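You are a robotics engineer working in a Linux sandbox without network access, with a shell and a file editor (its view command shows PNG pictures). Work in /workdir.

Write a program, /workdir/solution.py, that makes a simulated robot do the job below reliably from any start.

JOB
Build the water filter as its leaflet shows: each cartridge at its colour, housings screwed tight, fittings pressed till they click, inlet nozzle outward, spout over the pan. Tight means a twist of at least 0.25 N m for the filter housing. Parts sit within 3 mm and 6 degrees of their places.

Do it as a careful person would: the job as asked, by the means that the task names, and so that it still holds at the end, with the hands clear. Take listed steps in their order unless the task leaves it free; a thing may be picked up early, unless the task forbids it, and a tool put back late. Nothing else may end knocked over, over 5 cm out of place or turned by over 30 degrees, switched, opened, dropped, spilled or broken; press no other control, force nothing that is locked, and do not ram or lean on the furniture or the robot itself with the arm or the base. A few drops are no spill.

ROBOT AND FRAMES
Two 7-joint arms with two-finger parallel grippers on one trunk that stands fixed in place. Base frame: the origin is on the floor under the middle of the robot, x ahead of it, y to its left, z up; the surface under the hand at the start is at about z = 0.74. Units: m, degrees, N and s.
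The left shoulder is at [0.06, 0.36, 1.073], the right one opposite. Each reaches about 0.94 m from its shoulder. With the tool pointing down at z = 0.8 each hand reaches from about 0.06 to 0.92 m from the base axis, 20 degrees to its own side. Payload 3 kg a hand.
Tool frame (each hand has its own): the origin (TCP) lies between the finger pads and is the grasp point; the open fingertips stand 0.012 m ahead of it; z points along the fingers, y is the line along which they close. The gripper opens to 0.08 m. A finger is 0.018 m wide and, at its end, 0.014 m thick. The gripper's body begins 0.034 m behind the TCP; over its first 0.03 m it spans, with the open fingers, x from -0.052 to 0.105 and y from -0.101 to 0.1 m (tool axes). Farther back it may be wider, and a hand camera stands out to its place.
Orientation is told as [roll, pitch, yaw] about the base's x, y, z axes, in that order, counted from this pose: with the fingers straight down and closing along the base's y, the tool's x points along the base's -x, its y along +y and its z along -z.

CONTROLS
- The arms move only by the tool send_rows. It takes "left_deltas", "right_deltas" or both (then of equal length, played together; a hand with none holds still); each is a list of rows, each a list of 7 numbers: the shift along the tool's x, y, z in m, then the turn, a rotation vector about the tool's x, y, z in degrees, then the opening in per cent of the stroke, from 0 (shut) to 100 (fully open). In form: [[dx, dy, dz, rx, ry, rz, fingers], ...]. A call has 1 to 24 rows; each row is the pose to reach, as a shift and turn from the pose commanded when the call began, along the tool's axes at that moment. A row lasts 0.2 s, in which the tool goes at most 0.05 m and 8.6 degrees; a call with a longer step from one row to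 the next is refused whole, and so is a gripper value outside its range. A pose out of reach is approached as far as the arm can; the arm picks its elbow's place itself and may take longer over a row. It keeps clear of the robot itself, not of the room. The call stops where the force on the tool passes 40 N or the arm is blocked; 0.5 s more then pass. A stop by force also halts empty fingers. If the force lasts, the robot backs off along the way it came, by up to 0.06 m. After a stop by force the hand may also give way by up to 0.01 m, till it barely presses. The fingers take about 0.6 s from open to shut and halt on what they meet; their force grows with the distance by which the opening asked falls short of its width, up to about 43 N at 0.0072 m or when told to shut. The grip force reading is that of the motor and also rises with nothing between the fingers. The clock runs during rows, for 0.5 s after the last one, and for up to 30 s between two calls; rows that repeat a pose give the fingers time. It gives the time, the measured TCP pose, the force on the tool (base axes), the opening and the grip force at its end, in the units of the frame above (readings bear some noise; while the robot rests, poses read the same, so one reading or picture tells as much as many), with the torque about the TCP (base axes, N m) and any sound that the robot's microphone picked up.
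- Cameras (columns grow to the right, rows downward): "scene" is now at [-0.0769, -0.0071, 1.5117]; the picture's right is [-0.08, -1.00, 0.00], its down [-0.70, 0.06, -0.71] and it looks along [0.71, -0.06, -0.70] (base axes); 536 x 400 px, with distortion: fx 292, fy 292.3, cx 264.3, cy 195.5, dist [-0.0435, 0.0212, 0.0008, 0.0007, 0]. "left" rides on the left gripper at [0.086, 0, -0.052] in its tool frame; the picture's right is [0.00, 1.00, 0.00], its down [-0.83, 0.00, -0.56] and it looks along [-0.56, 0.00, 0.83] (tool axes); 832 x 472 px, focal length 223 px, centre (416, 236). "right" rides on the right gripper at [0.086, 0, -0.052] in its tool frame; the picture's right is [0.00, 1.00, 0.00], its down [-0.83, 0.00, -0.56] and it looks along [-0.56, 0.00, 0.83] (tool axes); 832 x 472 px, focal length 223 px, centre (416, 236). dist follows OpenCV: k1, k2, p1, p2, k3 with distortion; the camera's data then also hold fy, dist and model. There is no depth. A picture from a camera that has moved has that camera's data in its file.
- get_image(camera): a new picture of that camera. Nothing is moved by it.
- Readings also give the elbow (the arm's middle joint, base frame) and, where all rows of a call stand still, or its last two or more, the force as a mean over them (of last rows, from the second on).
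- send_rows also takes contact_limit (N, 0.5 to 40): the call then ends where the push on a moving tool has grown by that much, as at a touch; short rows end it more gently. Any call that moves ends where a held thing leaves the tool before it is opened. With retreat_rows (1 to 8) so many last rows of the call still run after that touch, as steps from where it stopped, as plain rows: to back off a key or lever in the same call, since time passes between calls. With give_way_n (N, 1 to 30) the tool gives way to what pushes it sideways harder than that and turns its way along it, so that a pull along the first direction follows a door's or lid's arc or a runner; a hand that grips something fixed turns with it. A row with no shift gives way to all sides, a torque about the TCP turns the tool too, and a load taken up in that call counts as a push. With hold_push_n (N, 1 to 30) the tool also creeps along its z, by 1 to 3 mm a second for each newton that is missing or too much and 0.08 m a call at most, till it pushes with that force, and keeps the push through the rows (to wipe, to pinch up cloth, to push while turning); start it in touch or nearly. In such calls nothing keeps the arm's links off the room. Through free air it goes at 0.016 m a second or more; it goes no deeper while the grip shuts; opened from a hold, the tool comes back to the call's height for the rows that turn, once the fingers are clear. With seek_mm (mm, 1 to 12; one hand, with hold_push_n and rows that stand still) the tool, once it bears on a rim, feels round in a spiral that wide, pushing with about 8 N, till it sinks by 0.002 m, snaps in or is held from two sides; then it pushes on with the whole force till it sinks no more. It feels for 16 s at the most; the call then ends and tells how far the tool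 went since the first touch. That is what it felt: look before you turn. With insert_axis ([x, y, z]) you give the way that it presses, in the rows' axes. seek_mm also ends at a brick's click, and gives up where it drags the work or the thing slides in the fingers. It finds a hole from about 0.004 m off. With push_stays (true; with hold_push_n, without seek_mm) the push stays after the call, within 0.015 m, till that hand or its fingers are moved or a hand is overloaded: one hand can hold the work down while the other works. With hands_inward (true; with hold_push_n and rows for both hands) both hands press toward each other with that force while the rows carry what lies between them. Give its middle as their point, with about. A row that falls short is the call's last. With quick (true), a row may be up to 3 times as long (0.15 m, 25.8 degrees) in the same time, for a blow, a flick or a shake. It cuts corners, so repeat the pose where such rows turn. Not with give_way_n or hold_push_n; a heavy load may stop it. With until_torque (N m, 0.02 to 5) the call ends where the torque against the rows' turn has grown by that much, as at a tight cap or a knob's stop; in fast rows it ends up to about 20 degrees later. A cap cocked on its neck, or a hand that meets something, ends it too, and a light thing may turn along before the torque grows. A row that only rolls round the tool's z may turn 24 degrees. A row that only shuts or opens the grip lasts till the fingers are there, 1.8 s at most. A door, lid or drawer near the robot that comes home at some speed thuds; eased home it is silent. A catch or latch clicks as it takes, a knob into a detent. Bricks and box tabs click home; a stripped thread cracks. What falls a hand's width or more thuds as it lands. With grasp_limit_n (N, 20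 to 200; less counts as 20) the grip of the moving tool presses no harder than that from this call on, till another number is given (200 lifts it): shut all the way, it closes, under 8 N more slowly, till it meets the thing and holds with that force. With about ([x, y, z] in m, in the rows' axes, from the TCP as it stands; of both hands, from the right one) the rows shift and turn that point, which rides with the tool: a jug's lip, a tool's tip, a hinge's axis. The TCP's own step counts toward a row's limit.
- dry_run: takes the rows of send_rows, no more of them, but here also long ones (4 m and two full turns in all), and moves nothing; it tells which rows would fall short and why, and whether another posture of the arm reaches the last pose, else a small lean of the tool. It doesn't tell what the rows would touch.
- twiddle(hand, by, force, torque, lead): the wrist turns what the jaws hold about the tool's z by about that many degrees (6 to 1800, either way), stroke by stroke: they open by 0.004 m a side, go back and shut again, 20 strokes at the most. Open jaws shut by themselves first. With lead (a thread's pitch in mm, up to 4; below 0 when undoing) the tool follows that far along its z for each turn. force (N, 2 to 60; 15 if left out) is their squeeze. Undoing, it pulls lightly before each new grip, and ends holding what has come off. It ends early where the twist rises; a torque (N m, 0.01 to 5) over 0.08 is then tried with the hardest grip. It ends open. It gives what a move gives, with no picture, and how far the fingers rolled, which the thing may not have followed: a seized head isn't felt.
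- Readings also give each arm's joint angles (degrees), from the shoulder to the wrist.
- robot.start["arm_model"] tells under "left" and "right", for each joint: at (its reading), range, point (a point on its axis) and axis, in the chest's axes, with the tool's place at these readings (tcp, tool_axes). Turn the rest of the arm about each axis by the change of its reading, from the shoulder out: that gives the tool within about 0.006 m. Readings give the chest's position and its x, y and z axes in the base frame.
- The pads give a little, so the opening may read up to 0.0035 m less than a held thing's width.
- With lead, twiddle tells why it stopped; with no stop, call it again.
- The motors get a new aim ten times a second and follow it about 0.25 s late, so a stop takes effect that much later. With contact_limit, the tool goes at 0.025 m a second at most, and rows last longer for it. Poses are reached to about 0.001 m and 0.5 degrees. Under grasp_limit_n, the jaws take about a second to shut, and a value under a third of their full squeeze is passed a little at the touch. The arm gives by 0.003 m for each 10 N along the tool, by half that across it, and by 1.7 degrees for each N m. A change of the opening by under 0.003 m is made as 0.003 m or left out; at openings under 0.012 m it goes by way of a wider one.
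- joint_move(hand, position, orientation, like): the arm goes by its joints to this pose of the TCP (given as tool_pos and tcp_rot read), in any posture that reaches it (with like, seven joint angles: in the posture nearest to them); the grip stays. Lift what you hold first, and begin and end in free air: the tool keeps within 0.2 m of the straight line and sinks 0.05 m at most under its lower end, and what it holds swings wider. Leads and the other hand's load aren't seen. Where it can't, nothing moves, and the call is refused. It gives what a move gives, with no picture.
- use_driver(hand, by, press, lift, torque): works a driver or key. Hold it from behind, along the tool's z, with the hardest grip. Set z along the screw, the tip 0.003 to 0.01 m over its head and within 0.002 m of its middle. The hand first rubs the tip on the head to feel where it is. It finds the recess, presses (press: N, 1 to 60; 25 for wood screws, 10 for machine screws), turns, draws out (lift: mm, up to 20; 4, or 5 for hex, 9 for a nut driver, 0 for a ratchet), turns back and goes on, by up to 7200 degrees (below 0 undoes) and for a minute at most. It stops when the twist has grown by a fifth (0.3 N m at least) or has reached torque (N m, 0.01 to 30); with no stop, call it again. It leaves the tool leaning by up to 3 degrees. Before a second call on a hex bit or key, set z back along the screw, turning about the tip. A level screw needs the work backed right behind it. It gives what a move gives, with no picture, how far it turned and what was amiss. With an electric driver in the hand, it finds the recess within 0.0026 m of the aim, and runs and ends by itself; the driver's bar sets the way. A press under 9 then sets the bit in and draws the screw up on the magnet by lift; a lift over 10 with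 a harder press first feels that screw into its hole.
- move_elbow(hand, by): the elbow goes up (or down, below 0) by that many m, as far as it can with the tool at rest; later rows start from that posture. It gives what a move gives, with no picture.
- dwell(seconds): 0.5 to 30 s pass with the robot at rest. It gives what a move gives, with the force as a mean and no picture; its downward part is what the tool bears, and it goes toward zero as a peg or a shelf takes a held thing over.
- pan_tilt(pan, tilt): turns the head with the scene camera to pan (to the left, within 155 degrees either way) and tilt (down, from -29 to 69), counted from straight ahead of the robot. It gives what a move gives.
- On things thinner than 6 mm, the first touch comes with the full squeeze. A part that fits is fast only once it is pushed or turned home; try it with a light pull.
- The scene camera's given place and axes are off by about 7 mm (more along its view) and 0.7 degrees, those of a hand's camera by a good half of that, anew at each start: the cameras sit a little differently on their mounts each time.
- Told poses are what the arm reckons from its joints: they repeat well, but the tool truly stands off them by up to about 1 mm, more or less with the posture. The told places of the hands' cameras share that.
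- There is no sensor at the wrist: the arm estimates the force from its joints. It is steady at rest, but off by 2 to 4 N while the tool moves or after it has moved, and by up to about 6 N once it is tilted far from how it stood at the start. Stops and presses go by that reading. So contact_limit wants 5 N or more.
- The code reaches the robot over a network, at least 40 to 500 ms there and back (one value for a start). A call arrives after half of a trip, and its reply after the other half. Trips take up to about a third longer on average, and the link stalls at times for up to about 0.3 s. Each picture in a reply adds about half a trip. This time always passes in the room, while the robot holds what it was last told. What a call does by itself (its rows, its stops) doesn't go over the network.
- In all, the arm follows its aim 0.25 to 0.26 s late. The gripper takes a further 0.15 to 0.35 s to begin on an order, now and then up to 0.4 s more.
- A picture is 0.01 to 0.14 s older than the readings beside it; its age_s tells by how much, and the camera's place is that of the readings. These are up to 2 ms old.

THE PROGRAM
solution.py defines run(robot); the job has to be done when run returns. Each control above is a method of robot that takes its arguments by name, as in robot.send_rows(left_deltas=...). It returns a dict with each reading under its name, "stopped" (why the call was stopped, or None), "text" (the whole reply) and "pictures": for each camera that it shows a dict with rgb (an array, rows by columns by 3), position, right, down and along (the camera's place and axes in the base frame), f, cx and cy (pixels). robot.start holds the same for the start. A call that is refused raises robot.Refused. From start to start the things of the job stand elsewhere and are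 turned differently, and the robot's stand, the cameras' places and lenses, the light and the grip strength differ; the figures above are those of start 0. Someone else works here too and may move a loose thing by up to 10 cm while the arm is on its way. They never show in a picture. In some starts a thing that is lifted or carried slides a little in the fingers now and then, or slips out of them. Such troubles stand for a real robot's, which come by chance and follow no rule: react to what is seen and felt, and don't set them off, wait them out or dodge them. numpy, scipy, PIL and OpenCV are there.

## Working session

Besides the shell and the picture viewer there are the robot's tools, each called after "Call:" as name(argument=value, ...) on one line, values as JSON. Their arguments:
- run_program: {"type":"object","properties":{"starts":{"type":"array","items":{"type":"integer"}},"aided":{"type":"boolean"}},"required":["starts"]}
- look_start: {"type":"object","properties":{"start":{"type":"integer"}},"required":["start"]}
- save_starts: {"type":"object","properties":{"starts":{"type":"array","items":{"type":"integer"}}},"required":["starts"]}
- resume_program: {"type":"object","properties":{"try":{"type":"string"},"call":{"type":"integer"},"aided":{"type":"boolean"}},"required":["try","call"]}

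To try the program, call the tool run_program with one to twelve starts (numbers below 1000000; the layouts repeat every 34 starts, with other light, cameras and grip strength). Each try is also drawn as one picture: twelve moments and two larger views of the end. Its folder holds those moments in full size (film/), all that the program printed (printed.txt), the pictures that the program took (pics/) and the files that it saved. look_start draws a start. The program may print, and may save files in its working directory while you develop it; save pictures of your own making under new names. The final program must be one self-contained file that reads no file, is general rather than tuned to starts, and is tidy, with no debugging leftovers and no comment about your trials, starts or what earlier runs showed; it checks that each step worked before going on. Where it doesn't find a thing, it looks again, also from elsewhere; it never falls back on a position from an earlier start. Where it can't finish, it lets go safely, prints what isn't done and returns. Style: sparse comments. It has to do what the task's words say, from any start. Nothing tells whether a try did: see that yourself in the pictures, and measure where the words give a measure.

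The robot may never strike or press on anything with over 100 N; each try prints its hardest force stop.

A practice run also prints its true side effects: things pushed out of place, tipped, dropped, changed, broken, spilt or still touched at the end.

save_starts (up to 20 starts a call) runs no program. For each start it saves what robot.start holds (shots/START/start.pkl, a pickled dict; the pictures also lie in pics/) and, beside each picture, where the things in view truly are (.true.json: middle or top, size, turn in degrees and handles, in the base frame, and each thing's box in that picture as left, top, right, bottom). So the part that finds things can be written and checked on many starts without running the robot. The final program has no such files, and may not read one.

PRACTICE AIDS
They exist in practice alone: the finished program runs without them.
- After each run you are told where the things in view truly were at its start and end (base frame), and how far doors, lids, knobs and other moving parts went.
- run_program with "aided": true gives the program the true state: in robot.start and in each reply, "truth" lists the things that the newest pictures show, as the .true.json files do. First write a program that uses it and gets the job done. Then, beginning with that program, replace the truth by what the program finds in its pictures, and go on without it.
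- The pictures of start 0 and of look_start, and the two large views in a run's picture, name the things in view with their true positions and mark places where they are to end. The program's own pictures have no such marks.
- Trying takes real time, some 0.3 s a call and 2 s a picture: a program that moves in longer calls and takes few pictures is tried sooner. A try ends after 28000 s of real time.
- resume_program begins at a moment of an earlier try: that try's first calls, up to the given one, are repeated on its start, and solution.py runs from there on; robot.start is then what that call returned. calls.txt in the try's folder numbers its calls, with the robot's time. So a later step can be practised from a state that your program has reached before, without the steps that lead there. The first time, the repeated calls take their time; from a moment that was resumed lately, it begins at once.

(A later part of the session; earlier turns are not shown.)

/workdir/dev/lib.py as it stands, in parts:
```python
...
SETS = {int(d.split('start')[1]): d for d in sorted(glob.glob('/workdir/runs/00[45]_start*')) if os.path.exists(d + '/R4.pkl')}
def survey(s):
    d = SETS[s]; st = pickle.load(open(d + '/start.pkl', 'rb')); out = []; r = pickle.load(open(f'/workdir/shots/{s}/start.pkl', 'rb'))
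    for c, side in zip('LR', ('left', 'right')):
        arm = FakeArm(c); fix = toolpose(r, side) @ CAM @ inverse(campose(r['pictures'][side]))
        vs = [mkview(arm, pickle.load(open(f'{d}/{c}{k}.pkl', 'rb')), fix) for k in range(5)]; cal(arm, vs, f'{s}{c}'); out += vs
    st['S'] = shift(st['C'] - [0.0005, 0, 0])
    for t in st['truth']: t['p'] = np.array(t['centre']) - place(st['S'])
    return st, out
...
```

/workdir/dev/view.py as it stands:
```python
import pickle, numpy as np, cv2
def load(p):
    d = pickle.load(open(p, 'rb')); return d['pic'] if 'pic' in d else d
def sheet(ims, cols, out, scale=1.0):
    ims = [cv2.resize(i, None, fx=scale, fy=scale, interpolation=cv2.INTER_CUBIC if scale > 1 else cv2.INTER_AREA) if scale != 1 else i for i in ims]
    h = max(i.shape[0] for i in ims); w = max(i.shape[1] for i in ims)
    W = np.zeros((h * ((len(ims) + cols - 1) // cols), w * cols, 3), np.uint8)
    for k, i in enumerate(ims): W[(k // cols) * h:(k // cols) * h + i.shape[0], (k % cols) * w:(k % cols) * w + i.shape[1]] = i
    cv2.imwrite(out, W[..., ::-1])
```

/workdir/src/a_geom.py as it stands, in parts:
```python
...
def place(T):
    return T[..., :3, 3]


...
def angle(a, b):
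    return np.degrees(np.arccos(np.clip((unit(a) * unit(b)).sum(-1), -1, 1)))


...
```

```bash
cd /workdir; cat src/c_vision.py src/e_bench.py
```

```text
# Seeing. Colours are told by warmth, greenness and brightness, as logarithms: their means, then their spreads.

TINTS = {'table': (0.5, -0.02, 4.2, 0.14, 0.025, 0.4), 'board': (0.54, 0.06, 4.7, 0.09, 0.025, 0.45),
         'pale': (-0.01, 0, 5.1, 0.035, 0.015, 0.3), 'grey': (-0.03, 0, 4.3, 0.05, 0.02, 0.4),
         'white': (0.12, 0, 5.0, 0.08, 0.02, 0.35), 'black': (0.15, 0.003, 3.55, 0.19, 0.03, 0.32),
         'blue': (-0.72, 0.08, 4.3, 0.2, 0.05, 0.5), 'red': (1.25, -0.37, 4.0, 0.22, 0.07, 0.5),
         'orange': (1.1, -0.02, 4.3, 0.16, 0.05, 0.45), 'brass': (1.45, 0.36, 4.1, 0.3, 0.07, 0.7),
         'shade': (0.3, 0.015, 4.6, 0.08, 0.02, 0.3), 'metal': (0.1, 0, 4.8, 0.13, 0.03, 0.55), 'clear': (-0.08, 0.02, 4.2, 0.2, 0.04, 0.5)}
COLOUR = {name: k for k, name in enumerate([*TINTS, 'any'])}


def likelihood(tints, colour):
    warm, green, bright, *spreads = TINTS[colour]
    across = tints[..., 1] - tints[..., 0] * (green / warm)
    misses = (tints[..., 0] - warm, across, tints[..., 2] - bright)
    return (1 + sum((miss / s) ** 2 for miss, s in zip(misses, spreads)) / 5) ** -4 / float(np.prod(spreads))


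def sample(image, pixels):
    flat = pixels.reshape(len(pixels), -1, 2).astype(np.float32)
    return cv2.remap(image, flat, None, cv2.INTER_LINEAR, borderMode=cv2.BORDER_REPLICATE).reshape(*pixels.shape[:-1], 3)


class View:
    """A picture of a hand camera."""

    def __init__(self, arm, picture):
        self.arm, self.rgb, self.tool, self.gap = arm, picture['rgb'], arm.told, arm.gap
        self.lens = np.array([[picture['f'], 0, picture['cx'] - 0.5], [0, picture['f'], picture['cy'] - 0.5], [0, 0, 1]])
        self.size = np.array(self.rgb.shape[1::-1])

    @property
    def pose(self):
        return self.arm.anchor @ self.tool @ self.arm.mount

    def pixels(self, points):
        """Where points in the camera's own frame show."""
        return (points @ self.lens.T)[..., :2] / np.maximum(points[..., 2:], 1e-3)

    def project(self, points):
        return self.pixels(apply(inverse(self.pose), points))

    def hand(self):
        return moved(self.arm.anchor @ self.tool, fingers(self.gap) + PALM[:2])

    def bounds(self, corners):
        """The pixel bounds of a box, as (left, top), (right, bottom)."""
        q = apply(inverse(self.pose), corners)
        front, back = q[q[:, 2] > 0.005], q[q[:, 2] <= 0.005]
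        if not len(front):
            return np.zeros((2, 2), int)
        cut = front[:, None] + (back - front[:, None]) * (front[:, None, 2:] - 0.005) / (front[:, None, 2:] - back[:, 2:])
        pixels = self.pixels(np.vstack([front, cut.reshape(-1, 3)]))
        return np.clip([pixels.min(0), pixels.max(0) + 2], 0, self.size).astype(int)

    def render(self, solids, lo, hi):
        """Depth and colour of the solids between two pixels."""
        pose = self.pose
        grid = np.dstack(np.broadcast_arrays(np.arange(lo[0], hi[0]), np.arange(lo[1], hi[1])[:, None], 1))
        rays = grid @ (pose[:3, :3] @ np.linalg.inv(self.lens)).T
        depth, colour = np.full(grid.shape[:2], 9.0), np.full(grid.shape[:2], COLOUR['any'])
        for solid in solids:
            a, b = np.clip(self.bounds(solid.corners()), lo, hi) - lo
            if (b > a).all():
                area = np.s_[a[1]:b[1], a[0]:b[0]]
                hit = solid.cast(place(pose), rays[area])
                colour[area][hit < depth[area]] = COLOUR[solid.colour]
                depth[area] = np.minimum(depth[area], hit)
        return depth, colour


class Window:
    """Part of a view, set against what is known to be there."""

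    def __init__(self, view, known, centre=None, radius=0.0):
        self.view, self.pose = view, view.pose
        self.lo, self.hi = np.zeros(2, int), view.size
        if centre is not None:
            self.lo, self.hi = view.bounds(Solid(shift(centre), [radius] * 3, '').corners())
        self.empty = (self.hi - self.lo < 4).any()
        if self.empty:
            return
        self.smooth = cv2.GaussianBlur(view.rgb[self.lo[1]:self.hi[1], self.lo[0]:self.hi[0]].astype(np.float32), (0, 0), 0.7)
        self.depth, self.behind = view.render(known + view.hand(), self.lo, self.hi)
        self.free = ndimage.minimum_filter(self.depth, 3) + 0.003
        self.free[[0, -1]] = self.free[:, [0, -1]] = 0
        self.maps = {}

    def tints(self):
        r, g, b = np.moveaxis(np.log(self.smooth * self.view.arm.balance.astype(np.float32) + 6), -1, 0)
        return np.dstack([r - b, g - (r + b) / 2, (r + g + b) / 3])

    def evidence(self, colour):
        """From -1 to 1: how much better the colour explains each pixel than the known things do."""
        if not self.maps:
            tints = self.tints()
            each = np.array([likelihood(tints, name) for name in TINTS])
            each = np.concatenate([each, 3 * each.mean(0)[None]])
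            known = ndimage.maximum_filter(np.take_along_axis(each, self.behind[None], 0)[0], 1)
            self.maps = {'tints': tints, 'known': known + 0.03 * each[-1]}
        if colour not in self.maps:
            chance = likelihood(self.maps['tints'], colour)
            if colour in ('white', 'metal'):
                chance += 0.4 * likelihood(self.maps['tints'], 'shade')
            self.maps[colour] = np.clip(np.log(chance / self.maps['known']) / 1.5, {'metal': -0.4, 'white': -0.7}.get(colour, -1), 1)
        return self.maps[colour]

    def index(self, pixels):
        inside = np.clip(pixels - self.lo + 0.5, 0, self.hi - self.lo - 1).astype(np.int32)
        return inside[..., 1] * self.depth.shape[1] + inside[..., 0]

    def shows(self, points):
        q = apply(inverse(self.pose), points)
        return (q[..., 2] > 0.02) & (q[..., 2] < self.free.take(self.index(self.view.pixels(q))))

    def agreement(self, kind, poses):
        """For each pose of a part: the evidence summed over its pixels, and how many pixels those are."""
        relative = (inverse(self.pose) @ poses).astype(np.float32)
        eye = place(inverse(relative)).astype(np.float32)
        q = apply(relative, kind.points)
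        index = self.index(self.view.pixels(q))
        area = np.maximum(eye @ kind.areas.T - (kind.areas * kind.points).sum(1), 0) * self.view.lens[0, 0] ** 2
        area *= kind.open_to[(eye @ DIRECTIONS.T).argmax(1)] * (q[..., 2] > 0.02) * (q[..., 2] < self.free.take(index))
        area /= np.maximum(q[..., 2], 0.02) ** 3
        total = sum((self.evidence(c).take(index[:, kind.colours == c]) * area[:, kind.colours == c]).sum(1)
                    for c in np.unique(kind.colours))
        return total, area.sum(1)

    def edges(self, solids, relative, reach):
        """Visible outline points of the solids, their normals in the picture, and the offset and strength of the edge there."""
        eye = place(inverse(relative))
        step = max(0.001, norm(eye - np.mean([place(s.pose) for s in solids], 0)) / 110)
        points, along = (np.vstack(x) for x in zip(*[s.outline(eye, step) for s in solids]))
        keep = self.shows(apply(self.pose @ relative, points))
        points, along = points[keep], along[keep]
        keep = (cast(solids, eye, points - eye, 1e-4) > 0.999) & (distance(solids, points) > -1e-4)
        beside = np.cross(unit(points - eye), along) * 4e-4
        left, right = (cast(solids, eye, points + s * beside - eye) for s in (-1, 1))
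        keep &= np.abs(np.minimum(left, 9) + np.minimum(right, 9) - 2) * norm(points - eye) > 2e-4
        points, along = points[keep], along[keep]
        if not len(points):
            return points, np.zeros((0, 2)), np.zeros(0), np.zeros(0)
        pixels = self.view.pixels(apply(relative, points))
        tangent = unit(self.view.pixels(apply(relative, points + along * 1e-4)) - pixels)
        normal = tangent[:, ::-1] * (-1, 1)
        steps = np.arange(-reach - 0.75, reach + 0.8, 0.25)
        line = (pixels - self.lo)[:, None] + normal[:, None] * steps[:, None]
        profile = sum(sample(self.smooth, line + tangent[:, None] * t) for t in (-1, 0, 1)) / 3
        slope = norm(profile[:, 4:] - profile[:, :-4])
        peaks = slope[:, 1:-1] * (slope[:, 1:-1] >= np.maximum(slope[:, 2:], slope[:, :-2]))
        k, rows = (peaks * np.exp(-(steps[3:-3] / reach) ** 2 / 2)).argmax(1), np.arange(len(points))
        a, b, c = (slope[rows, k + i] for i in range(3))
        offset = steps[k + 3] + np.clip((c - a) / (8 * (2 * b - a - c) + 1e-6), -0.2, 0.2)
        contrast = peaks[rows, k] / np.clip(profile.mean((1, 2)) / 110, 0.5, 1)
        return points, normal, offset, np.clip((contrast - 3) / 15, 0, 1)


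def align(pairs, relative, spread, reaches):
    """The numbers x, of about that spread, that lay outlines on edges, and the share of each outline that has an edge.

    Each pair is a window and some solids; relative(x) gives their poses in the cameras' frames.
    """
    x, spread = np.zeros(len(spread)), np.array(spread)
    for reach in reaches:
        poses = relative(x * spread)
        slopes = np.array([relative((x + 1e-3 * e) * spread) - poses for e in np.eye(len(x))]) / 1e-3
        rows = []
        for k, (window, solids) in enumerate(pairs):
            points, normal, offset, strength = window.edges(solids, poses[k], reach)
            q, dq = apply(poses[k], points), apply(slopes[:, k], points)
            flow = (dq[..., :2] - dq[..., 2:] * q[:, :2] / q[:, 2:]) / q[:, 2:] * window.view.lens[0, 0]
            rows.append(((flow * normal).sum(2).T, offset, strength))
        J, offset, strength = (np.concatenate(column) for column in zip(*rows))
        step = np.zeros(len(x))
        for _ in range(6):
            weight = 0.4 * strength / (1 + ((offset - J @ step) * 3 / reach) ** 2)
            step = np.linalg.solve(J.T @ (J * weight[:, None]) + np.eye(len(x)), J.T @ (weight * offset) - x)
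        x += step
    return x * spread, np.minimum(2 * strength, 1) * np.exp(-((offset - J @ step) / 0.8) ** 2)


def orientations(n):
    """Random turns: mostly as a part stands or lies, some quite free."""
    tilt = RANDOM.choice([0, 90, 180], n, p=[0.35, 0.6, 0.05]) + RANDOM.normal(0, 1, n) * RANDOM.choice([1, 12, 45], n)
    roll = RANDOM.choice([0, 90, 180, 270], n) + RANDOM.normal(0, 1, n) * RANDOM.choice([1, 15], n)
    return turn(Z, RANDOM.uniform(0, 360, n)) @ turn(Y, tilt) @ turn(Z, roll)


def mismatch(kind, a, b):
    """How far apart two poses of a part are: in m, and in degrees of a turn that shows."""
    R = (inverse(a) @ b)[..., :3, :3]
    tilt = angle(R[..., 2], Z)
    if kind.ends:
        tilt = np.minimum(tilt, 180 - tilt)
    twist = angle(R[..., 0], X) if kind.turns else 0
    return norm(place(a) - place(b)), np.maximum(tilt, np.minimum(twist, 180 - twist) if kind.turns == 2 else twist)


class Sighting:
    """A pose of a part, with how well its colours fill its shape and what share of its outline lies on edges."""

    def __init__(self, search, pose, matches):
        total, self.seen = search.agreement(pose[None])[:, 0]
        self.pose, self.merit, self.matches, self.lead = pose, search.merit(pose[None])[0], matches, 1
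        self.fill, self.edges = total / (self.seen + 0.05), matches.sum() / (len(matches) + 5)
        self.quality = (self.edges + min(self.fill, 0.4) / 4) * (self.merit > -0.15) * (self.seen > 0.3 * len(search.windows))


class Search:
    """Looks for one kind of part near one place, in several views."""

    def __init__(self, kind, views, known, centre, reach, loose=True):
        self.kind, radius = kind, reach + kind.radius
        windows = [w for w in (Window(view, known, centre, radius) for view in views) if not w.empty]
        shares = np.array([w.shows(centre + DIRECTIONS[::4] * kind.radius * 0.6).mean() for w in windows])
        scales = np.array([w.view.lens[0, 0] / max(0.06, apply(inverse(w.pose), centre)[2]) for w in windows])
        chosen = [k for k in np.argsort(-shares * scales)[:7] if shares[k] > 0.1]
        self.windows, self.sizes = [windows[k] for k in chosen], norm(kind.areas).sum() / 4 * scales[chosen] ** 2
        self.supports = [s for s in known if s.distance(centre) < radius] + ROOM[:1] if loose else []
        self.probes = kind.cloud.points[::len(kind.cloud.points) // 80 + 1]

    def agreement(self, poses):
        return sum(np.array(w.agreement(self.kind, poses)) / size for w, size in zip(self.windows, self.sizes))

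    def merit(self, poses):
        merit = self.agreement(poses)[0] / len(self.windows)
        if self.supports:
            gap = distance(self.supports, apply(poses, self.probes)).min(1)
            merit -= 40 * np.maximum(abs(gap - 0.0005) - 0.002, 0)
        return merit

    def climb(self, poses, size, doubt=lambda poses: 0):
        """Better poses by trial and error, the best first."""
        merit = self.merit(poses) - doubt(poses)
        for keep, scale in ((48, 1), (32, 0.7), (20, 0.5), (12, 0.4), (8, 0.3), (6, 0.2), (6, 0.12), (6, 0.08)):
            best = np.argsort(-merit)[:keep]
            poses, merit = poses[best], merit[best]
            n = max(10, min(60, 300 // len(best)))
            parents = np.repeat(poses, n, 0)
            steps = RANDOM.normal(0, size * scale, (len(parents), 6)) * (RANDOM.random((len(parents), 6)) < 0.55)
            pivots = apply(parents, self.kind.points[RANDOM.integers(len(self.kind.points), size=(len(parents), 1))])[:, 0]
            trials = shift(steps[:, :3]) @ about(pivots, spin(steps[:, 3:] * 1.5 / self.kind.radius)) @ parents
            merits = (self.merit(trials) - doubt(trials)).reshape(-1, n)
            best, better = merits.argmax(1) + np.arange(len(poses)) * n, merits.max(1) > merit
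            poses[better], merit[better] = trials[best[better]], merits.max(1)[better]
        return poses[np.argsort(-merit)]

    def refine(self, pose, spread=(0.003,) * 3 + (0.15,) * 3, axes=SAME, reaches=(3, 2.5, 2, 1.5, 1.5)):
        """Fit the outline; the spread of the pose counts along the given axes. Each view may be a little off."""
        cameras = inverse(np.array([w.pose for w in self.windows]))
        posed = lambda x: nudge(pose, (x[:6].reshape(2, 3) @ axes[:3, :3].T).ravel())
        play = [0.0004 if len(cameras) > 1 else 1e-6] * 3 * len(cameras)
        x, matches = align([(w, self.kind.seen) for w in self.windows],
                           lambda x: cameras @ shift(x[6:].reshape(-1, 3)) @ posed(x), [*spread, *play], reaches)
        return Sighting(self, posed(x), matches)

    def rivals(self, pose):
        """The same part in the same place, but the other way round."""
        flips = [turn(axis, 180) for axis in (X, Y, Z)[:3 if self.kind.turns == 1 else 2 if self.kind.turns else 1]]
        flips = flips * (not self.kind.ends) + [turn(Z, 90)] * (self.kind.turns == 2)
        return [pose @ flip for flip in flips]

    def settled(self, pose):
        """The nearest pose in which the part stands or lies flat on what is under it."""
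        up = pose[2, :3]
        sides = [unit(up * (1, 1, 0))] if not self.kind.turns else [X, -X]
        pose = pose @ swing(max([Z, -Z, *sides], key=lambda side: side @ up), up)
        drop = cast(self.supports, apply(pose, self.probes) + Z * 0.01, -Z).min() - 0.01
        return shift(0, 0, -np.clip(drop, -0.01, 0.01)) @ pose

    def scores(self, found):
        most = max(len(f.matches) for f in found) + 5
        return [f.merit + 1.5 * (f.matches - 0.3).sum() / most + self.kind.upright * (f.pose[2, 2] > 0.7) for f in found]

    def best(self, starts, given=()):
        """The best fit from the given poses and from many rough ones, with its lead over any other way of lying."""
        if not self.windows:
            return None
        picks = list(given)
        for pose in self.climb(starts, min(0.006, self.kind.radius / 4)) if len(starts) else ():
            if all(np.any(np.array(mismatch(self.kind, pose, other)) > (0.003, 15)) for other in picks):
                picks.append(pose)
        found = [self.refine(pose) for pose in picks[:len(given) + 3]]
        leader = lambda: found[np.argmax(self.scores(found))]
        if leader().edges < 0.22:
            return leader()
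        found.append(self.refine(self.settled(leader().pose)))
        for rival in self.rivals(leader().pose):
            found += [self.refine(pose) for pose in (rival, self.climb(rival[None], 0.003)[0])]
        if leader().edges < 0.5:
            found.append(self.refine(self.climb(leader().pose @ spin(RANDOM.normal(0, 0.3, (300, 3))), 0.003)[0]))
        for step in (X, -X, Y, -Y) if leader().edges < 0.65 else ():
            found.append(self.refine(self.settled(leader().pose @ shift(step * min(0.003, self.kind.radius / 10)))))
        best, scores = leader(), self.scores(found)
        others = [score for score, f in zip(scores, found) if mismatch(self.kind, best.pose, f.pose)[1] > 30]
        best.lead = max(scores) - max(others + [max(scores) - 1])
        return best

    def around(self, seed):
        """Rough poses that put some point of the key colour at the seed."""
        points = self.kind.points[self.kind.colours == self.kind.key]
        n = 1500 if self.kind.radius < 0.03 else 3000
        points = points[RANDOM.integers(len(points), size=(n, 2))].mean(1)
        return shift(seed + RANDOM.normal(0, 0.002, (n, 3))) @ orientations(n) @ shift(-points)


def hot_spots(windows, colour, grid, count):
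    """Places on a grid where most views show an unexplained colour."""
    total, seen = np.zeros((2, *grid.shape[:3]), np.float32)
    for window in windows:
        q = apply(inverse(window.pose).astype(np.float32), grid)
        index = window.index(window.view.pixels(q))
        shown = (q[..., 2] > 0.02) & (q[..., 2] < window.free.take(index))
        total += shown * window.evidence(colour).take(index)
        seen += shown
    heat = ndimage.gaussian_filter(np.maximum(total / (seen + 1) - 0.2, 0), 1)
    peaks = (heat == ndimage.maximum_filter(heat, 7)) & (heat > 0.015)
    return grid[peaks][np.argsort(-heat[peaks])[:count]]


def lattice(xs, ys, zs, step):
    axes = [np.arange(lo, hi + 1e-6, step) for lo, hi in (xs, ys, zs)]
    return np.stack(np.meshgrid(*axes, indexing='ij'), -1).astype(np.float32)


def find_base(views):
    """Where the filter's base stands, roughly, by matching its plan with the views laid flat; and how well it matches."""
    ground = lattice((0.25, 1.05), (-0.6, 0.6), (0.782, 0.782), 0.002)[:, :, 0]
    total, count = 0, 1e-3
    for view in views:
        window, points = Window(view, []), apply(view.arm.anchor, ground)
        shown = window.shows(points)[..., None]
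        total, count = total + shown * sample(window.tints(), view.project(points)), count + shown
    flat = (np.where(count > 0.5, total / count, TINTS['table'][:3]) * (1, 1, 0.4)).astype(np.float32)
    solids, found = BOARD[:1] + SLAB[1:] + SOCKETS + MOUNTS + LABELS, []
    above = lattice((-0.09, 0.09), (-0.2, 0.2), (1, 1), 0.002)[:, :, 0]
    for yaw in range(-20, 21, 2):
        top = np.argmin([s.moved(turn(Z, yaw)).cast(above, -Z) for s in solids], 0)
        plan = np.array([TINTS[s.colour][:3] for s in solids])[top] * (1, 1, 0.4)
        _, match, _, (column, row) = cv2.minMaxLoc(cv2.matchTemplate(flat, plan.astype(np.float32), cv2.TM_CCOEFF_NORMED))
        found.append((shift(*(ground[row, column] - above[0, 0])[:2], 0) @ turn(Z, yaw), match))
    return max(found, key=lambda f: f[1])


def calibrate(arm, views):
    """Set the camera's mount, its colour balance and the arm's anchor from views of the finger pads and of the base.

    It gives the share of their outlines that lie on edges.
    """
    still = copy.copy(views[0])
    still.hand, still.rgb = list, np.mean([view.rgb for view in views], 0)
    grip = Kind('pads', pads(still.gap))
    rest = still.tool @ shift(0, 0, grip.middle)
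    found = arm.anchor @ rest
    still.rgb *= 34 / np.percentile(Window(still, [], place(found), grip.radius).smooth, 1, axis=(0, 1))
    search = Search(grip, [still], [], place(found), 0.02, loose=False)
    for size in (0.005, 0.002, 0.0007):
        trials = found @ shift(RANDOM.normal(0, size, (1500, 3)))
        found = trials[search.merit(trials).argmax()]
    mount = arm.mount = shift(0, 0, grip.middle) @ inverse(found) @ still.pose

    base = find_base(views)[0]
    arm.anchor = inverse(base)
    pairs = [(Window(still, []), grip.solids)] * 4 + [(Window(v, SLAB + MOUNTS), SOCKETS + LABELS) for v in views]
    tools = inverse(np.array([window.view.tool for window, _ in pairs]))
    mounted = lambda x: shift(x[:3]) @ spin(x[3:6]) @ mount
    stood = lambda x: base @ shift(x[6:9]) @ spin(Z * x[9])
    things = lambda x: np.array([rest] * 4 + [stood(x) @ shift(play) for play in x[10:].reshape(-1, 3)])
    spread = [0.002] * 3 + [0.012] * 3 + [0.005] * 3 + [0.02] + [0.0002] * 3 * len(views)
    x, edges = align(pairs, lambda x: inverse(mounted(x)) @ tools @ things(x), spread, (6, 5, 4, 3, 3, 2, 2, 1.5, 1.5))
    arm.mount, arm.anchor = mounted(x), inverse(stood(x))

    bare = lattice((-0.035, -0.012), (-0.07, 0.15), (0.785, 0.785), 0.005).reshape(-1, 3)
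    pale = np.vstack([sample(w.smooth, w.view.project(bare))[w.shows(bare)] for w, _ in pairs[4:]])
    arm.balance = 1 / np.median(pale / pale.mean(1, keepdims=True), 0)
    return edges.mean()


# What is on the bench, and finding it.

LARGE = [CARTRIDGES[2], HOUSING, CARTRIDGES[1], CARTRIDGES[0], SPOUT]
SMALL = [RING, COLLAR, PAN, KNOB, LINK, GRID, ELBOW, SIEVE, VALVE, STOPPER]


class Part:
    """One part: its pose is None while it is missing, and counts from the tool while it is held."""

    def __init__(self, kind):
        self.kind, self.pose, self.last, self.held, self.fitted = kind, None, None, False, False


class Bench:
    def __init__(self):
        self.parts = [Part(kind) for kind in LARGE + SMALL for _ in range({HOUSING: 3, RING: 3, LINK: 2}.get(kind, 1))]

    def known(self, *without):
        placed = [p for p in self.parts if p.pose is not None and not p.held and p not in without]
        return FIXED + [solid for p in placed for solid in moved(p.pose, p.kind.solids)]

    def missing(self, kind=None):
        return [p for p in self.parts if p.pose is None and kind in (None, p.kind)]

    def taken(self, point):
        """Whether a point lies in or right at a known part, its hollows included."""
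        parts = self.known()[len(FIXED):]
        return distance(ROOM[1:] + [Solid(s.pose, s.half, '', s.is_round) for s in parts], point) < 0.002

    def sweep(self, kind, views, area, tries, least):
        """Look for the missing parts of one kind: on their stands, and wherever their colour shows in the area."""
        grid = lattice(*area, (0.744, 0.79 + min(kind.radius, 0.07)), 0.004)
        for home in kind.homes:
            if self.missing(kind) and not self.taken(apply(home, kind.points[0])):
                found = Search(kind, views, self.known(), place(home), 0.01).best([], [home])
                if found and found.edges > 0.38 and found.seen > 0.5 and mismatch(kind, home, found.pose)[0] < 0.006:
                    self.missing(kind)[0].pose = found.pose
        if not self.missing(kind):
            return
        for spot in hot_spots([Window(view, self.known()) for view in views], kind.key, grid, 40):
            if self.missing(kind) and tries >= 0 and not self.taken(spot):
                search = Search(kind, views, self.known(), spot, kind.radius)
                found = search.best(search.around(spot))
                if found and found.quality > least and not self.taken(place(found.pose)):
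                    self.missing(kind)[0].pose = found.pose
                else:
                    tries -= 1

    def take_stock(self, views, area=((-0.3, 0.24), (-0.46, 0.56))):
        for kinds, tries, least in ((LARGE, 1, 0.55), (LARGE, 2, 0.48), (SMALL, 2, 0.6), (SMALL, 3, 0.54), (LARGE + SMALL, 6, 0.46)):
            for kind in kinds:
                if self.missing(kind):
                    self.sweep(kind, views, area, tries, least)
```

```bash
cd /workdir; cat dev/lib.py dev/plan_t.py dev/devlog.py dev/b.sh dev/inv.py; ls dev/cache
```

```text
import glob, pickle, os, time, sys
for _f in sorted(glob.glob('/workdir/src/[a-z]_*.py')): exec(compile(open(_f).read(), _f, 'exec'))
from view import sheet, load
np.set_printoptions(precision=3, suppress=True, linewidth=200)
CAM = frame(np.array([[0, 1, 0], [-0.8265, 0, -0.563], [-0.563, 0, 0.8265]]).T, (0.086, 0, -0.052))
class FakeArm:
    def __init__(s, side): s.side = side; s.mount = CAM; s.anchor = SAME; s.gap = 0.08; s.balance = np.ones(3)
def campose(P):
    u, _, v = np.linalg.svd(np.c_[P['right'], P['down'], P['along']]); return frame(u @ v, P['position'])
def toolpose(r, side): return frame(Rotation.from_euler('xyz', r[side + '_tcp_rot'], degrees=True).as_matrix(), r[side + '_tool_pos']) @ DOWN
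def mkview(arm, d, fix=SAME):
    arm.gap = d.get('gap', 0.08); arm.told = d['pose'] if 'pose' in d else fix @ campose(d['pic']) @ inverse(CAM)
    v = View(arm, d['pic']); v.target = d.get('target'); return v
def cal(arm, views, key):
    f = f'/workdir/dev/cache/cal{key}.pkl'
    if not os.path.exists(f):
        e = calibrate(arm, views); pickle.dump((arm.mount, arm.anchor, arm.balance, e), open(f, 'wb'))
    arm.mount, arm.anchor, arm.balance, arm.e = pickle.load(open(f, 'rb'))
def session(s):
    d = f'/workdir/runs/007_start{s}'; st = pickle.load(open(d + '/start.pkl', 'rb')); out = {}
    for c in 'LR':
        arm = FakeArm(c)
        for f in sorted(glob.glob(f'{d}/{c}_*.pkl'), key=lambda f: f[-7:]): out.setdefault(f.split('_')[-2], []).append(mkview(arm, pickle.load(open(f, 'rb'))))
        cal(arm, [v for v in out['base'] if v.arm is arm], f's{s}{c}')
    for t in st['truth']: t['p'] = np.array(t['centre']) - place(st['S'])
    return st, out
SETS = {int(d.split('start')[1]): d for d in sorted(glob.glob('/workdir/runs/00[45]_start*')) if os.path.exists(d + '/R4.pkl')}
def survey(s):
    d = SETS[s]; st = pickle.load(open(d + '/start.pkl', 'rb')); out = []; r = pickle.load(open(f'/workdir/shots/{s}/start.pkl', 'rb'))
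    for c, side in zip('LR', ('left', 'right')):
        arm = FakeArm(c); fix = toolpose(r, side) @ CAM @ inverse(campose(r['pictures'][side]))
        vs = [mkview(arm, pickle.load(open(f'{d}/{c}{k}.pkl', 'rb')), fix) for k in range(5)]; cal(arm, vs, f'{s}{c}'); out += vs
    st['S'] = shift(st['C'] - [0.0005, 0, 0])
    for t in st['truth']: t['p'] = np.array(t['centre']) - place(st['S'])
    return st, out
def outline_px(v, solids, T, step=0.001):
    eye = apply(inverse(T), place(v.pose)); P = np.vstack([s.outline(eye, step)[0] for s in solids])
    ok = (cast(solids, eye, P - eye, 1e-4) > 0.999) & (distance(solids, P) > -1e-4); P = apply(T, P[ok]); return P[apply(inverse(v.pose), P)[:, 2] > 0.01]
def draw(v, solids, T, half=None, size=240, step=0.001, centre=None):
    P = outline_px(v, solids, T, step); c = place(T) if centre is None else np.array(centre); eye = place(v.pose)
    half = half or (norm(P - c).max() * 1.25 if len(P) else 0.03)
    a = unit(c - eye); r = unit(np.cross(a, Z + 0.05 * X)); d = np.cross(a, r); t = np.linspace(-half, half, size)
    im = cv2.remap(v.rgb, v.project(c + t[None, :, None] * r + t[:, None, None] * d).astype(np.float32), None, cv2.INTER_CUBIC)
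    Q = eye + (P - eye) * (norm(c - eye) / ((P - eye) @ a))[:, None] - c
    uv = np.round((np.c_[Q @ r, Q @ d] / half + 1) / 2 * (size - 1)).astype(int); uv = uv[((uv >= 0) & (uv < size)).all(1)]
    im[uv[:, 1], uv[:, 0]] = (0, 255, 0); return im
def overlay(v, items, step=0.002):
    im = v.rgb.copy()
    for solids, T in items:
        uv = np.round(v.project(outline_px(v, solids, T, step))).astype(int); uv = uv[((uv >= 0) & (uv < v.size)).all(1)]; im[uv[:, 1], uv[:, 0]] = (0, 255, 0)
    return im
def label(im, text):
    im = np.ascontiguousarray(im)
    for k, t in enumerate(text.split('\n')):
        cv2.putText(im, t, (2, 11 + 12 * k), 0, 0.38, (0, 0, 0), 3); cv2.putText(im, t, (2, 11 + 12 * k), 0, 0.38, (255, 255, 0), 1)
    return im
def show(S,f,w,size=300):
    kind=S.kind; rel=inverse(w.pose)@f.pose
    P,n,off,st=w.edges(kind.seen,rel,1.5); m=np.minimum(2*st,1)*np.exp(-(off/0.8)**2)
    c=w.view.project(place(f.pose)[None])[0]; uv=w.view.pixels(apply(rel,P)); h=abs(uv-c).max()*1.2
    M=np.array([[size/2/h,0,size/2-c[0]*size/2/h],[0,size/2/h,size/2-c[1]*size/2/h]])
    im=cv2.warpAffine((255*(w.view.rgb/255.)**0.7).astype(np.uint8),M,(size,size),flags=cv2.INTER_CUBIC)
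    for (u,v),k in zip(uv@M[:,:2].T+M[:,2],m): cv2.circle(im,(int(u),int(v)),1,(int(255*(1-k)),int(255*k),0),-1)
    return im
ims=[]
import sys; sys.path.insert(0,'/workdir/dev')
from lib import *
class R: pass
def setup(s):
    r=R(); r.start=pickle.load(open(f'/workdir/shots/{s}/start.pkl','rb')); arms=[Arm(r,x) for x in ('left','right')]
    for a in arms: a.anchor=pickle.load(open(f'/workdir/dev/cache/cal{s}{a.side[0].upper()}.pkl','rb'))[1]
    B=Bench()
    for p,(n,T) in zip(B.parts,pickle.load(open(f'/workdir/dev/cache/inv{s}.pkl','rb'))): assert p.kind.name==n; p.pose=T
    return arms,B
def variants(kind,goal):
    T=goal@turn(Z,np.arange(0,360,360/(kind.turns or 12)))
    return np.vstack([T,T@turn(X,180)]) if kind.ends else T
GOAL={LINK:(-50,92,782.3),SIEVE:(-50,150,783),VALVE:(-50,-66,781.1),STOPPER:(-50,-24,782.3),ELBOW:(-50,150,780),HOUSING:(40,40,790)}
if __name__=='__main__':
  for s in map(int,sys.argv[1:]):
    arms,B=setup(s)
    for p in B.parts:
        if p.kind not in GOAL or p.pose is None: continue
        t=time.time(); P=Planner(p,B.known(p)); out=f'{s} {p.kind.name[-7:]:8s} tilt {angle(p.pose[:3,2],Z):3.0f} {(place(p.pose)*1e3).round()} holds {len(P.holds)} {time.time()-t:.1f}s'
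        for name,T in (('direct',variants(p.kind,p.kind.standing(*GOAL[p.kind]))),('stand',p.kind.standing(*((-40,-135,780.5) if p.kind is not HOUSING else (-200,100,740.5)))@turn(Z,np.arange(0,360,30)))):
            t=time.time(); pl=P.best(T,[(a,0) for a in arms])
            out+=f' | {name} '+(f'{pl.cost:.1f} {pl.arm.side[0]} w{pl.hold.width*1e3:.0f}+{(pl.gap-pl.hold.width)*1e3:.0f} lean {angle((p.pose@pl.tool)[:3,2],-Z):.0f},{angle((pl.target@pl.tool)[:3,2],-Z):.0f}' if pl else 'NONE')+f' {time.time()-t:.1f}s'
        print(out,flush=True)


import pickle, time as _time
LOG = open('log.txt', 'w')
def log(*a):
    LOG.write(' '.join(str(x) for x in a) + '\n'); LOG.flush()
_call = Arm.call
def _logged(self, control, **k):
    try:
        _call(self, control, **k)
    except Trouble as e:
        log('  REFUSED', e); raise
    keep = [l for l in self.text.split('\n') if l.strip() and not (l.startswith(('left_', 'right_', 'chest', 'head', 'time_s')) or 'joints allow' in l)]
    t = [l.split()[1] for l in self.text.split('\n') if l.startswith('time_s')]
    o = {a: (np.round(b, 3).tolist() if not isinstance(b, (str, bool)) else b) for a, b in k.items() if not a.endswith('deltas') and a not in ('hand', 'position', 'orientation', 'like', 'seconds')}
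    e = ''
    if control == 'joint_move': e = f" dq={np.abs(np.degrees(self.q) - k['like']).max():.0f} dp={1e3 * norm(place(self.pose) - k['position']):.1f}"
    log(f"  {t[0] if t else ''} {self.side[0]} {control[:5]} {o or ''} p={np.round(place(self.pose) * 1e3, 1).tolist()} F={self.force.round(1).tolist()} gap={self.gap * 1e3:.1f} q={np.degrees(self.q).round().astype(int).tolist()}{e} {keep or ''}")
Arm.call = _logged
#!/bin/bash
# b.sh extra files...  -> solution.py
cd /workdir; cat src/[a-z]_*.py "$@" > solution.py; python -c "import ast;ast.parse(open('solution.py').read())"
import sys; sys.path.insert(0,'/workdir/dev')
from lib import *
_best=Search.best
def best(self,starts,given=()):
    f=_best(self,starts,given); N[0]+=1
    if f: FOUND.append((self,f))
    return f
Search.best=best
ims=[]
for s in map(int,sys.argv[2:]):
    st,V=survey(s); T0=time.time(); FOUND=[]; N=[0]
    B=Bench(); B.take_stock(V)
    rej=[(round(float(f.quality),2),S.kind.name,(place(f.pose)*1e3).round().tolist()) for S,f in FOUND if not any(p.pose is not None and p.kind is S.kind and norm(place(p.pose)-place(f.pose))<0.015 for p in B.parts)]
    print(s,'best false',sorted(rej)[::-1][:2])
    for S,f in FOUND:
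        if not any(p.pose is f.pose for p in B.parts): continue
        kind=S.kind
        tr=sorted([(norm(u['p']-place(f.pose))*1e3,u['tilt']) for u in st['truth'] if u['name']==kind.name]+[(-1,-1)]*(not any(u['name']==kind.name for u in st['truth'])))[0]
        tilt=angle(f.pose[:3,2],Z); tl=min(tilt,180-tilt) if kind.ends else tilt
        if tr[0]>(11 if kind is ELBOW else 3) or tr[1]>=0 and abs(tl-tr[1])>6 or f.lead<0.08 or f.quality<0.55:
            print(f'{s} {kind.name:19s} fill {f.fill:.2f} edge {f.edges:.2f} seen {f.seen:.1f} lead {f.lead:.2f} tilt {tilt:.0f} true {tr[1]} err {tr[0]:.1f} {(place(f.pose)*1e3).round()}',flush=True)
        if kind in (VALVE,STOPPER,KNOB,ELBOW,LINK):
            w=max(S.windows,key=lambda w:w.agreement(kind,f.pose[None])[1][0])
            ims.append(label(draw(w.view,kind.solids,f.pose,size=150,step=kind.radius/12),f'{s} {f.fill:.2f} {f.edges:.2f} {f.lead:.2f}'))
    print(s,'missing',[p.kind.name for p in B.missing()],'searches',N[0],'total %.0f s'%(time.time()-T0))
    pickle.dump([(p.kind.name,p.pose) for p in B.parts],open(f'/workdir/dev/cache/inv{s}.pkl','wb'))
sheet(ims,12,f'/tmp/inv{sys.argv[1]}.png')
cal0L.pkl
cal0R.pkl
cal10L.pkl
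cal10R.pkl
cal14L.pkl
cal14R.pkl
cal15L.pkl
cal15R.pkl
cal1L.pkl
cal1R.pkl
cal2L.pkl
cal2R.pkl
cal3L.pkl
cal3R.pkl
cal4L.pkl
cal4R.pkl
cal5L.pkl
cal5R.pkl
cal8L.pkl
cal8R.pkl
colours.pkl
he0L.pkl
he0R.pkl
he10L.pkl
he10R.pkl
he14L.pkl
he14R.pkl
he15L.pkl
he15R.pkl
he1L.pkl
he1R.pkl
he2L.pkl
he2R.pkl
he3L.pkl
he3R.pkl
he4L.pkl
he4R.pkl
he5L.pkl
he5R.pkl
he8L.pkl
he8R.pkl
inv0.pkl
inv1.pkl
inv10.pkl
inv14.pkl
inv15.pkl
inv2.pkl
inv3.pkl
inv4.pkl
inv5.pkl
inv8.pkl
s7he3L.pkl
s7he3R.pkl
s7he4L.pkl
s7he4R.pkl
s7he8L.pkl
s7he8R.pkl
```

View /workdir/start0/pics/000_scene.png

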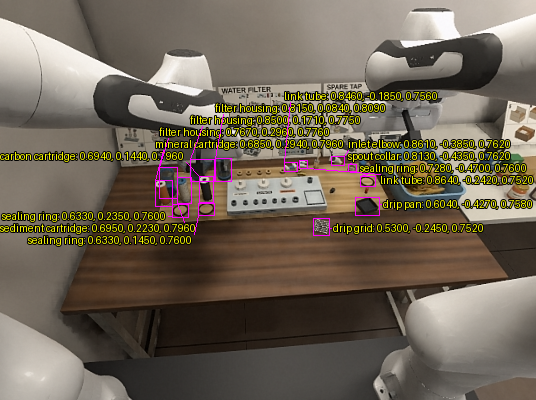

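```bash
cd /workdir; export OMP_NUM_THREADS=1 OPENBLAS_NUM_THREADS=1; cat dev/view.py; python - <<'E'
import sys; sys.path.insert(0,'dev')
from lib import *
st,V=survey(0)
sheet([V[k].rgb for k in (0,3,4,9)],2,'/tmp/a.png')
for s in SETS:
    print(s,[(n[-6:],(place(T)*1e3).round().astype(int).tolist(),int(angle(T[:3,2],Z))) for n,T in pickle.load(open(f'dev/cache/inv{s}.pkl','rb')) if T is not None and n in ('link tube','tap valve','flush stopper','inlet elbow','filter housing','drip pan','drip grid','tap knob','inlet sieve')])
E
```

```text
import pickle, numpy as np, cv2
def load(p):
    d = pickle.load(open(p, 'rb')); return d['pic'] if 'pic' in d else d
def sheet(ims, cols, out, scale=1.0):
    ims = [cv2.resize(i, None, fx=scale, fy=scale, interpolation=cv2.INTER_CUBIC if scale > 1 else cv2.INTER_AREA) if scale != 1 else i for i in ims]
    h = max(i.shape[0] for i in ims); w = max(i.shape[1] for i in ims)
    W = np.zeros((h * ((len(ims) + cols - 1) // cols), w * cols, 3), np.uint8)
    for k, i in enumerate(ims): W[(k // cols) * h:(k // cols) * h + i.shape[0], (k % cols) * w:(k % cols) * w + i.shape[1]] = i
    cv2.imwrite(out, W[..., ::-1])
2 [('ousing', [162, 171, 776], 88), ('ousing', [137, 277, 811], 0), ('ousing', [155, 376, 776], 88), ('ip pan', [-51, -278, 760], 2), ('p knob', [34, -292, 759], 0), ('k tube', [209, 76, 749], 89), ('k tube', [183, 30, 754], 82), ('p grid', [-72, -369, 762], 0), (' elbow', [97, -280, 764], 91), (' sieve', [175, -401, 763], 1), (' valve', [112, 31, 759], 90), ('topper', [194, -44, 749], 90)]
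3 [('ousing', [137, 189, 811], 0), ('ousing', [131, 260, 777], 89), ('ousing', [106, 384, 776], 88), ('ip pan', [-191, -143, 749], 0), ('p knob', [174, -277, 759], 1), ('k tube', [205, 39, 749], 90), ('k tube', [119, 8, 757], 89), ('p grid', [-97, -343, 759], 11), (' elbow', [199, -390, 755], 89), (' sieve', [107, -267, 763], 2), (' valve', [151, 66, 759], 87), ('topper', [220, -147, 748], 92)]
0 [('ousing', [172, 276, 776], 88), ('ousing', [137, 189, 810], 0), ('ousing', [89, 401, 777], 90), ('ip pan', [-74, -322, 759], 0), ('p knob', [166, -386, 759], 0), ('k tube', [167, -81, 758], 90), ('k tube', [186, -137, 753], 90), ('p grid', [-148, -141, 753], 0), (' elbow', [190, -277, 762], 130), (' sieve', [-1, -345, 764], 1), (' valve', [117, -119, 759], 89), ('topper', [12, -217, 757], 89)]
1 [('ousing', [223, 130, 768], 89), ('ousing', [179, 273, 776], 98), ('ousing', [183, 355, 775], 96), ('ip pan', [-35, -245, 759], 1), ('p knob', [196, -393, 754], 16), ('k tube', [176, 30, 758], 91), ('k tube', [198, -116, 752], 68), ('p grid', [-197, -208, 753], 0), (' elbow', [67, -282, 763], 90), (' sieve', [175, -325, 764], 178), (' valve', [215, -205, 750], 92), ('topper', [176, -40, 758], 90)]
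10 [('ousing', [194, 289, 774], 95), ('ousing', [137, 189, 811], 0), ('ousing', [138, 400, 777], 89), ('ip pan', [-195, -156, 749], 0), ('p knob', [100, -266, 758], 1), ('k tube', [208, 53, 749], 91), ('k tube', [144, 109, 766], 0), ('p grid', [-10, -285, 762], 0), (' elbow', [50, -250, 770], 0), (' sieve', [189, -409, 755], 1), (' valve', [205, -185, 750], 87), ('topper', [124, 65, 758], 84)]
14 [('ousing', [161, 265, 776], 88), ('ousing', [137, 189, 811], 0), ('ousing', [160, 363, 778], 89), ('ip pan', [-116, -276, 755], 8), ('p knob', [81, -259, 758], 2), ('k tube', [176, -11, 755], 73), ('k tube', [194, 53, 753], 90), ('p grid', [-151, -121, 753], 0), (' elbow', [3, -215, 763], 89), (' sieve', [191, -268, 754], 1), (' valve', [194, 118, 750], 110), ('topper', [205, -214, 749], 89)]
15 [('ousing', [191, 356, 775], 94), ('ousing', [137, 189, 811], 0), ('ousing', [154, 261, 776], 90), ('ip pan', [-221, -108, 749], 0), ('p knob', [109, -412, 758], 0), ('k tube', [201, 11, 749], 88), ('k tube', [135, -114, 768], 5), ('p grid', [-34, -380, 761], 0), (' elbow', [50, -250, 770], 0), (' sieve', [16, -253, 763], 1), (' valve', [194, 89, 749], 92), ('topper', [216, -86, 748], 92)]
4 [('ousing', [213, 170, 768], 90), ('ousing', [128, 306, 777], 89), ('ousing', [148, 399, 776], 90), ('ip pan', [-14, -278, 759], 0), ('p knob', [155, -396, 759], 1), ('k tube', [122, 17, 757], 90), ('k tube', [133, -145, 757], 90), ('p grid', [-205, -178, 753], 0), (' elbow', [153, -274, 763], 90), (' sieve', [97, -399, 764], 178), (' valve', [196, 56, 749], 88), ('topper', [198, -89, 748], 91)]
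5 [('ousing', [141, 289, 776], 88), ('ousing', [170, 204, 776], 88), ('ousing', [210, 398, 768], 89), ('ip pan', [-63, -243, 759], 1), ('p knob', [186, -262, 757], 35), ('k tube', [192, 128, 753], 88), ('k tube', [191, 7, 753], 90), ('p grid', [-150, -331, 753], 0), (' elbow', [160, -404, 764], 88), (' sieve', [192, -358, 754], 1), (' valve', [171, -111, 759], 90), ('topper', [176, 71, 758], 91)]
8 [('ousing', [137, 277, 811], 0), ('ousing', [161, 365, 777], 91), ('ousing', [137, 189, 811], 0), ('ip pan', [-109, -276, 755], 9), ('p knob', [101, -256, 758], 2), ('k tube', [210, -186, 748], 89), ('k tube', [114, 97, 757], 88), ('p grid', [-91, -360, 761], 3), (' elbow', [32, -278, 763], 90), (' sieve', [0, -399, 763], 2), (' valve', [224, -78, 750], 92), ('topper', [176, 29, 758], 92)]
```

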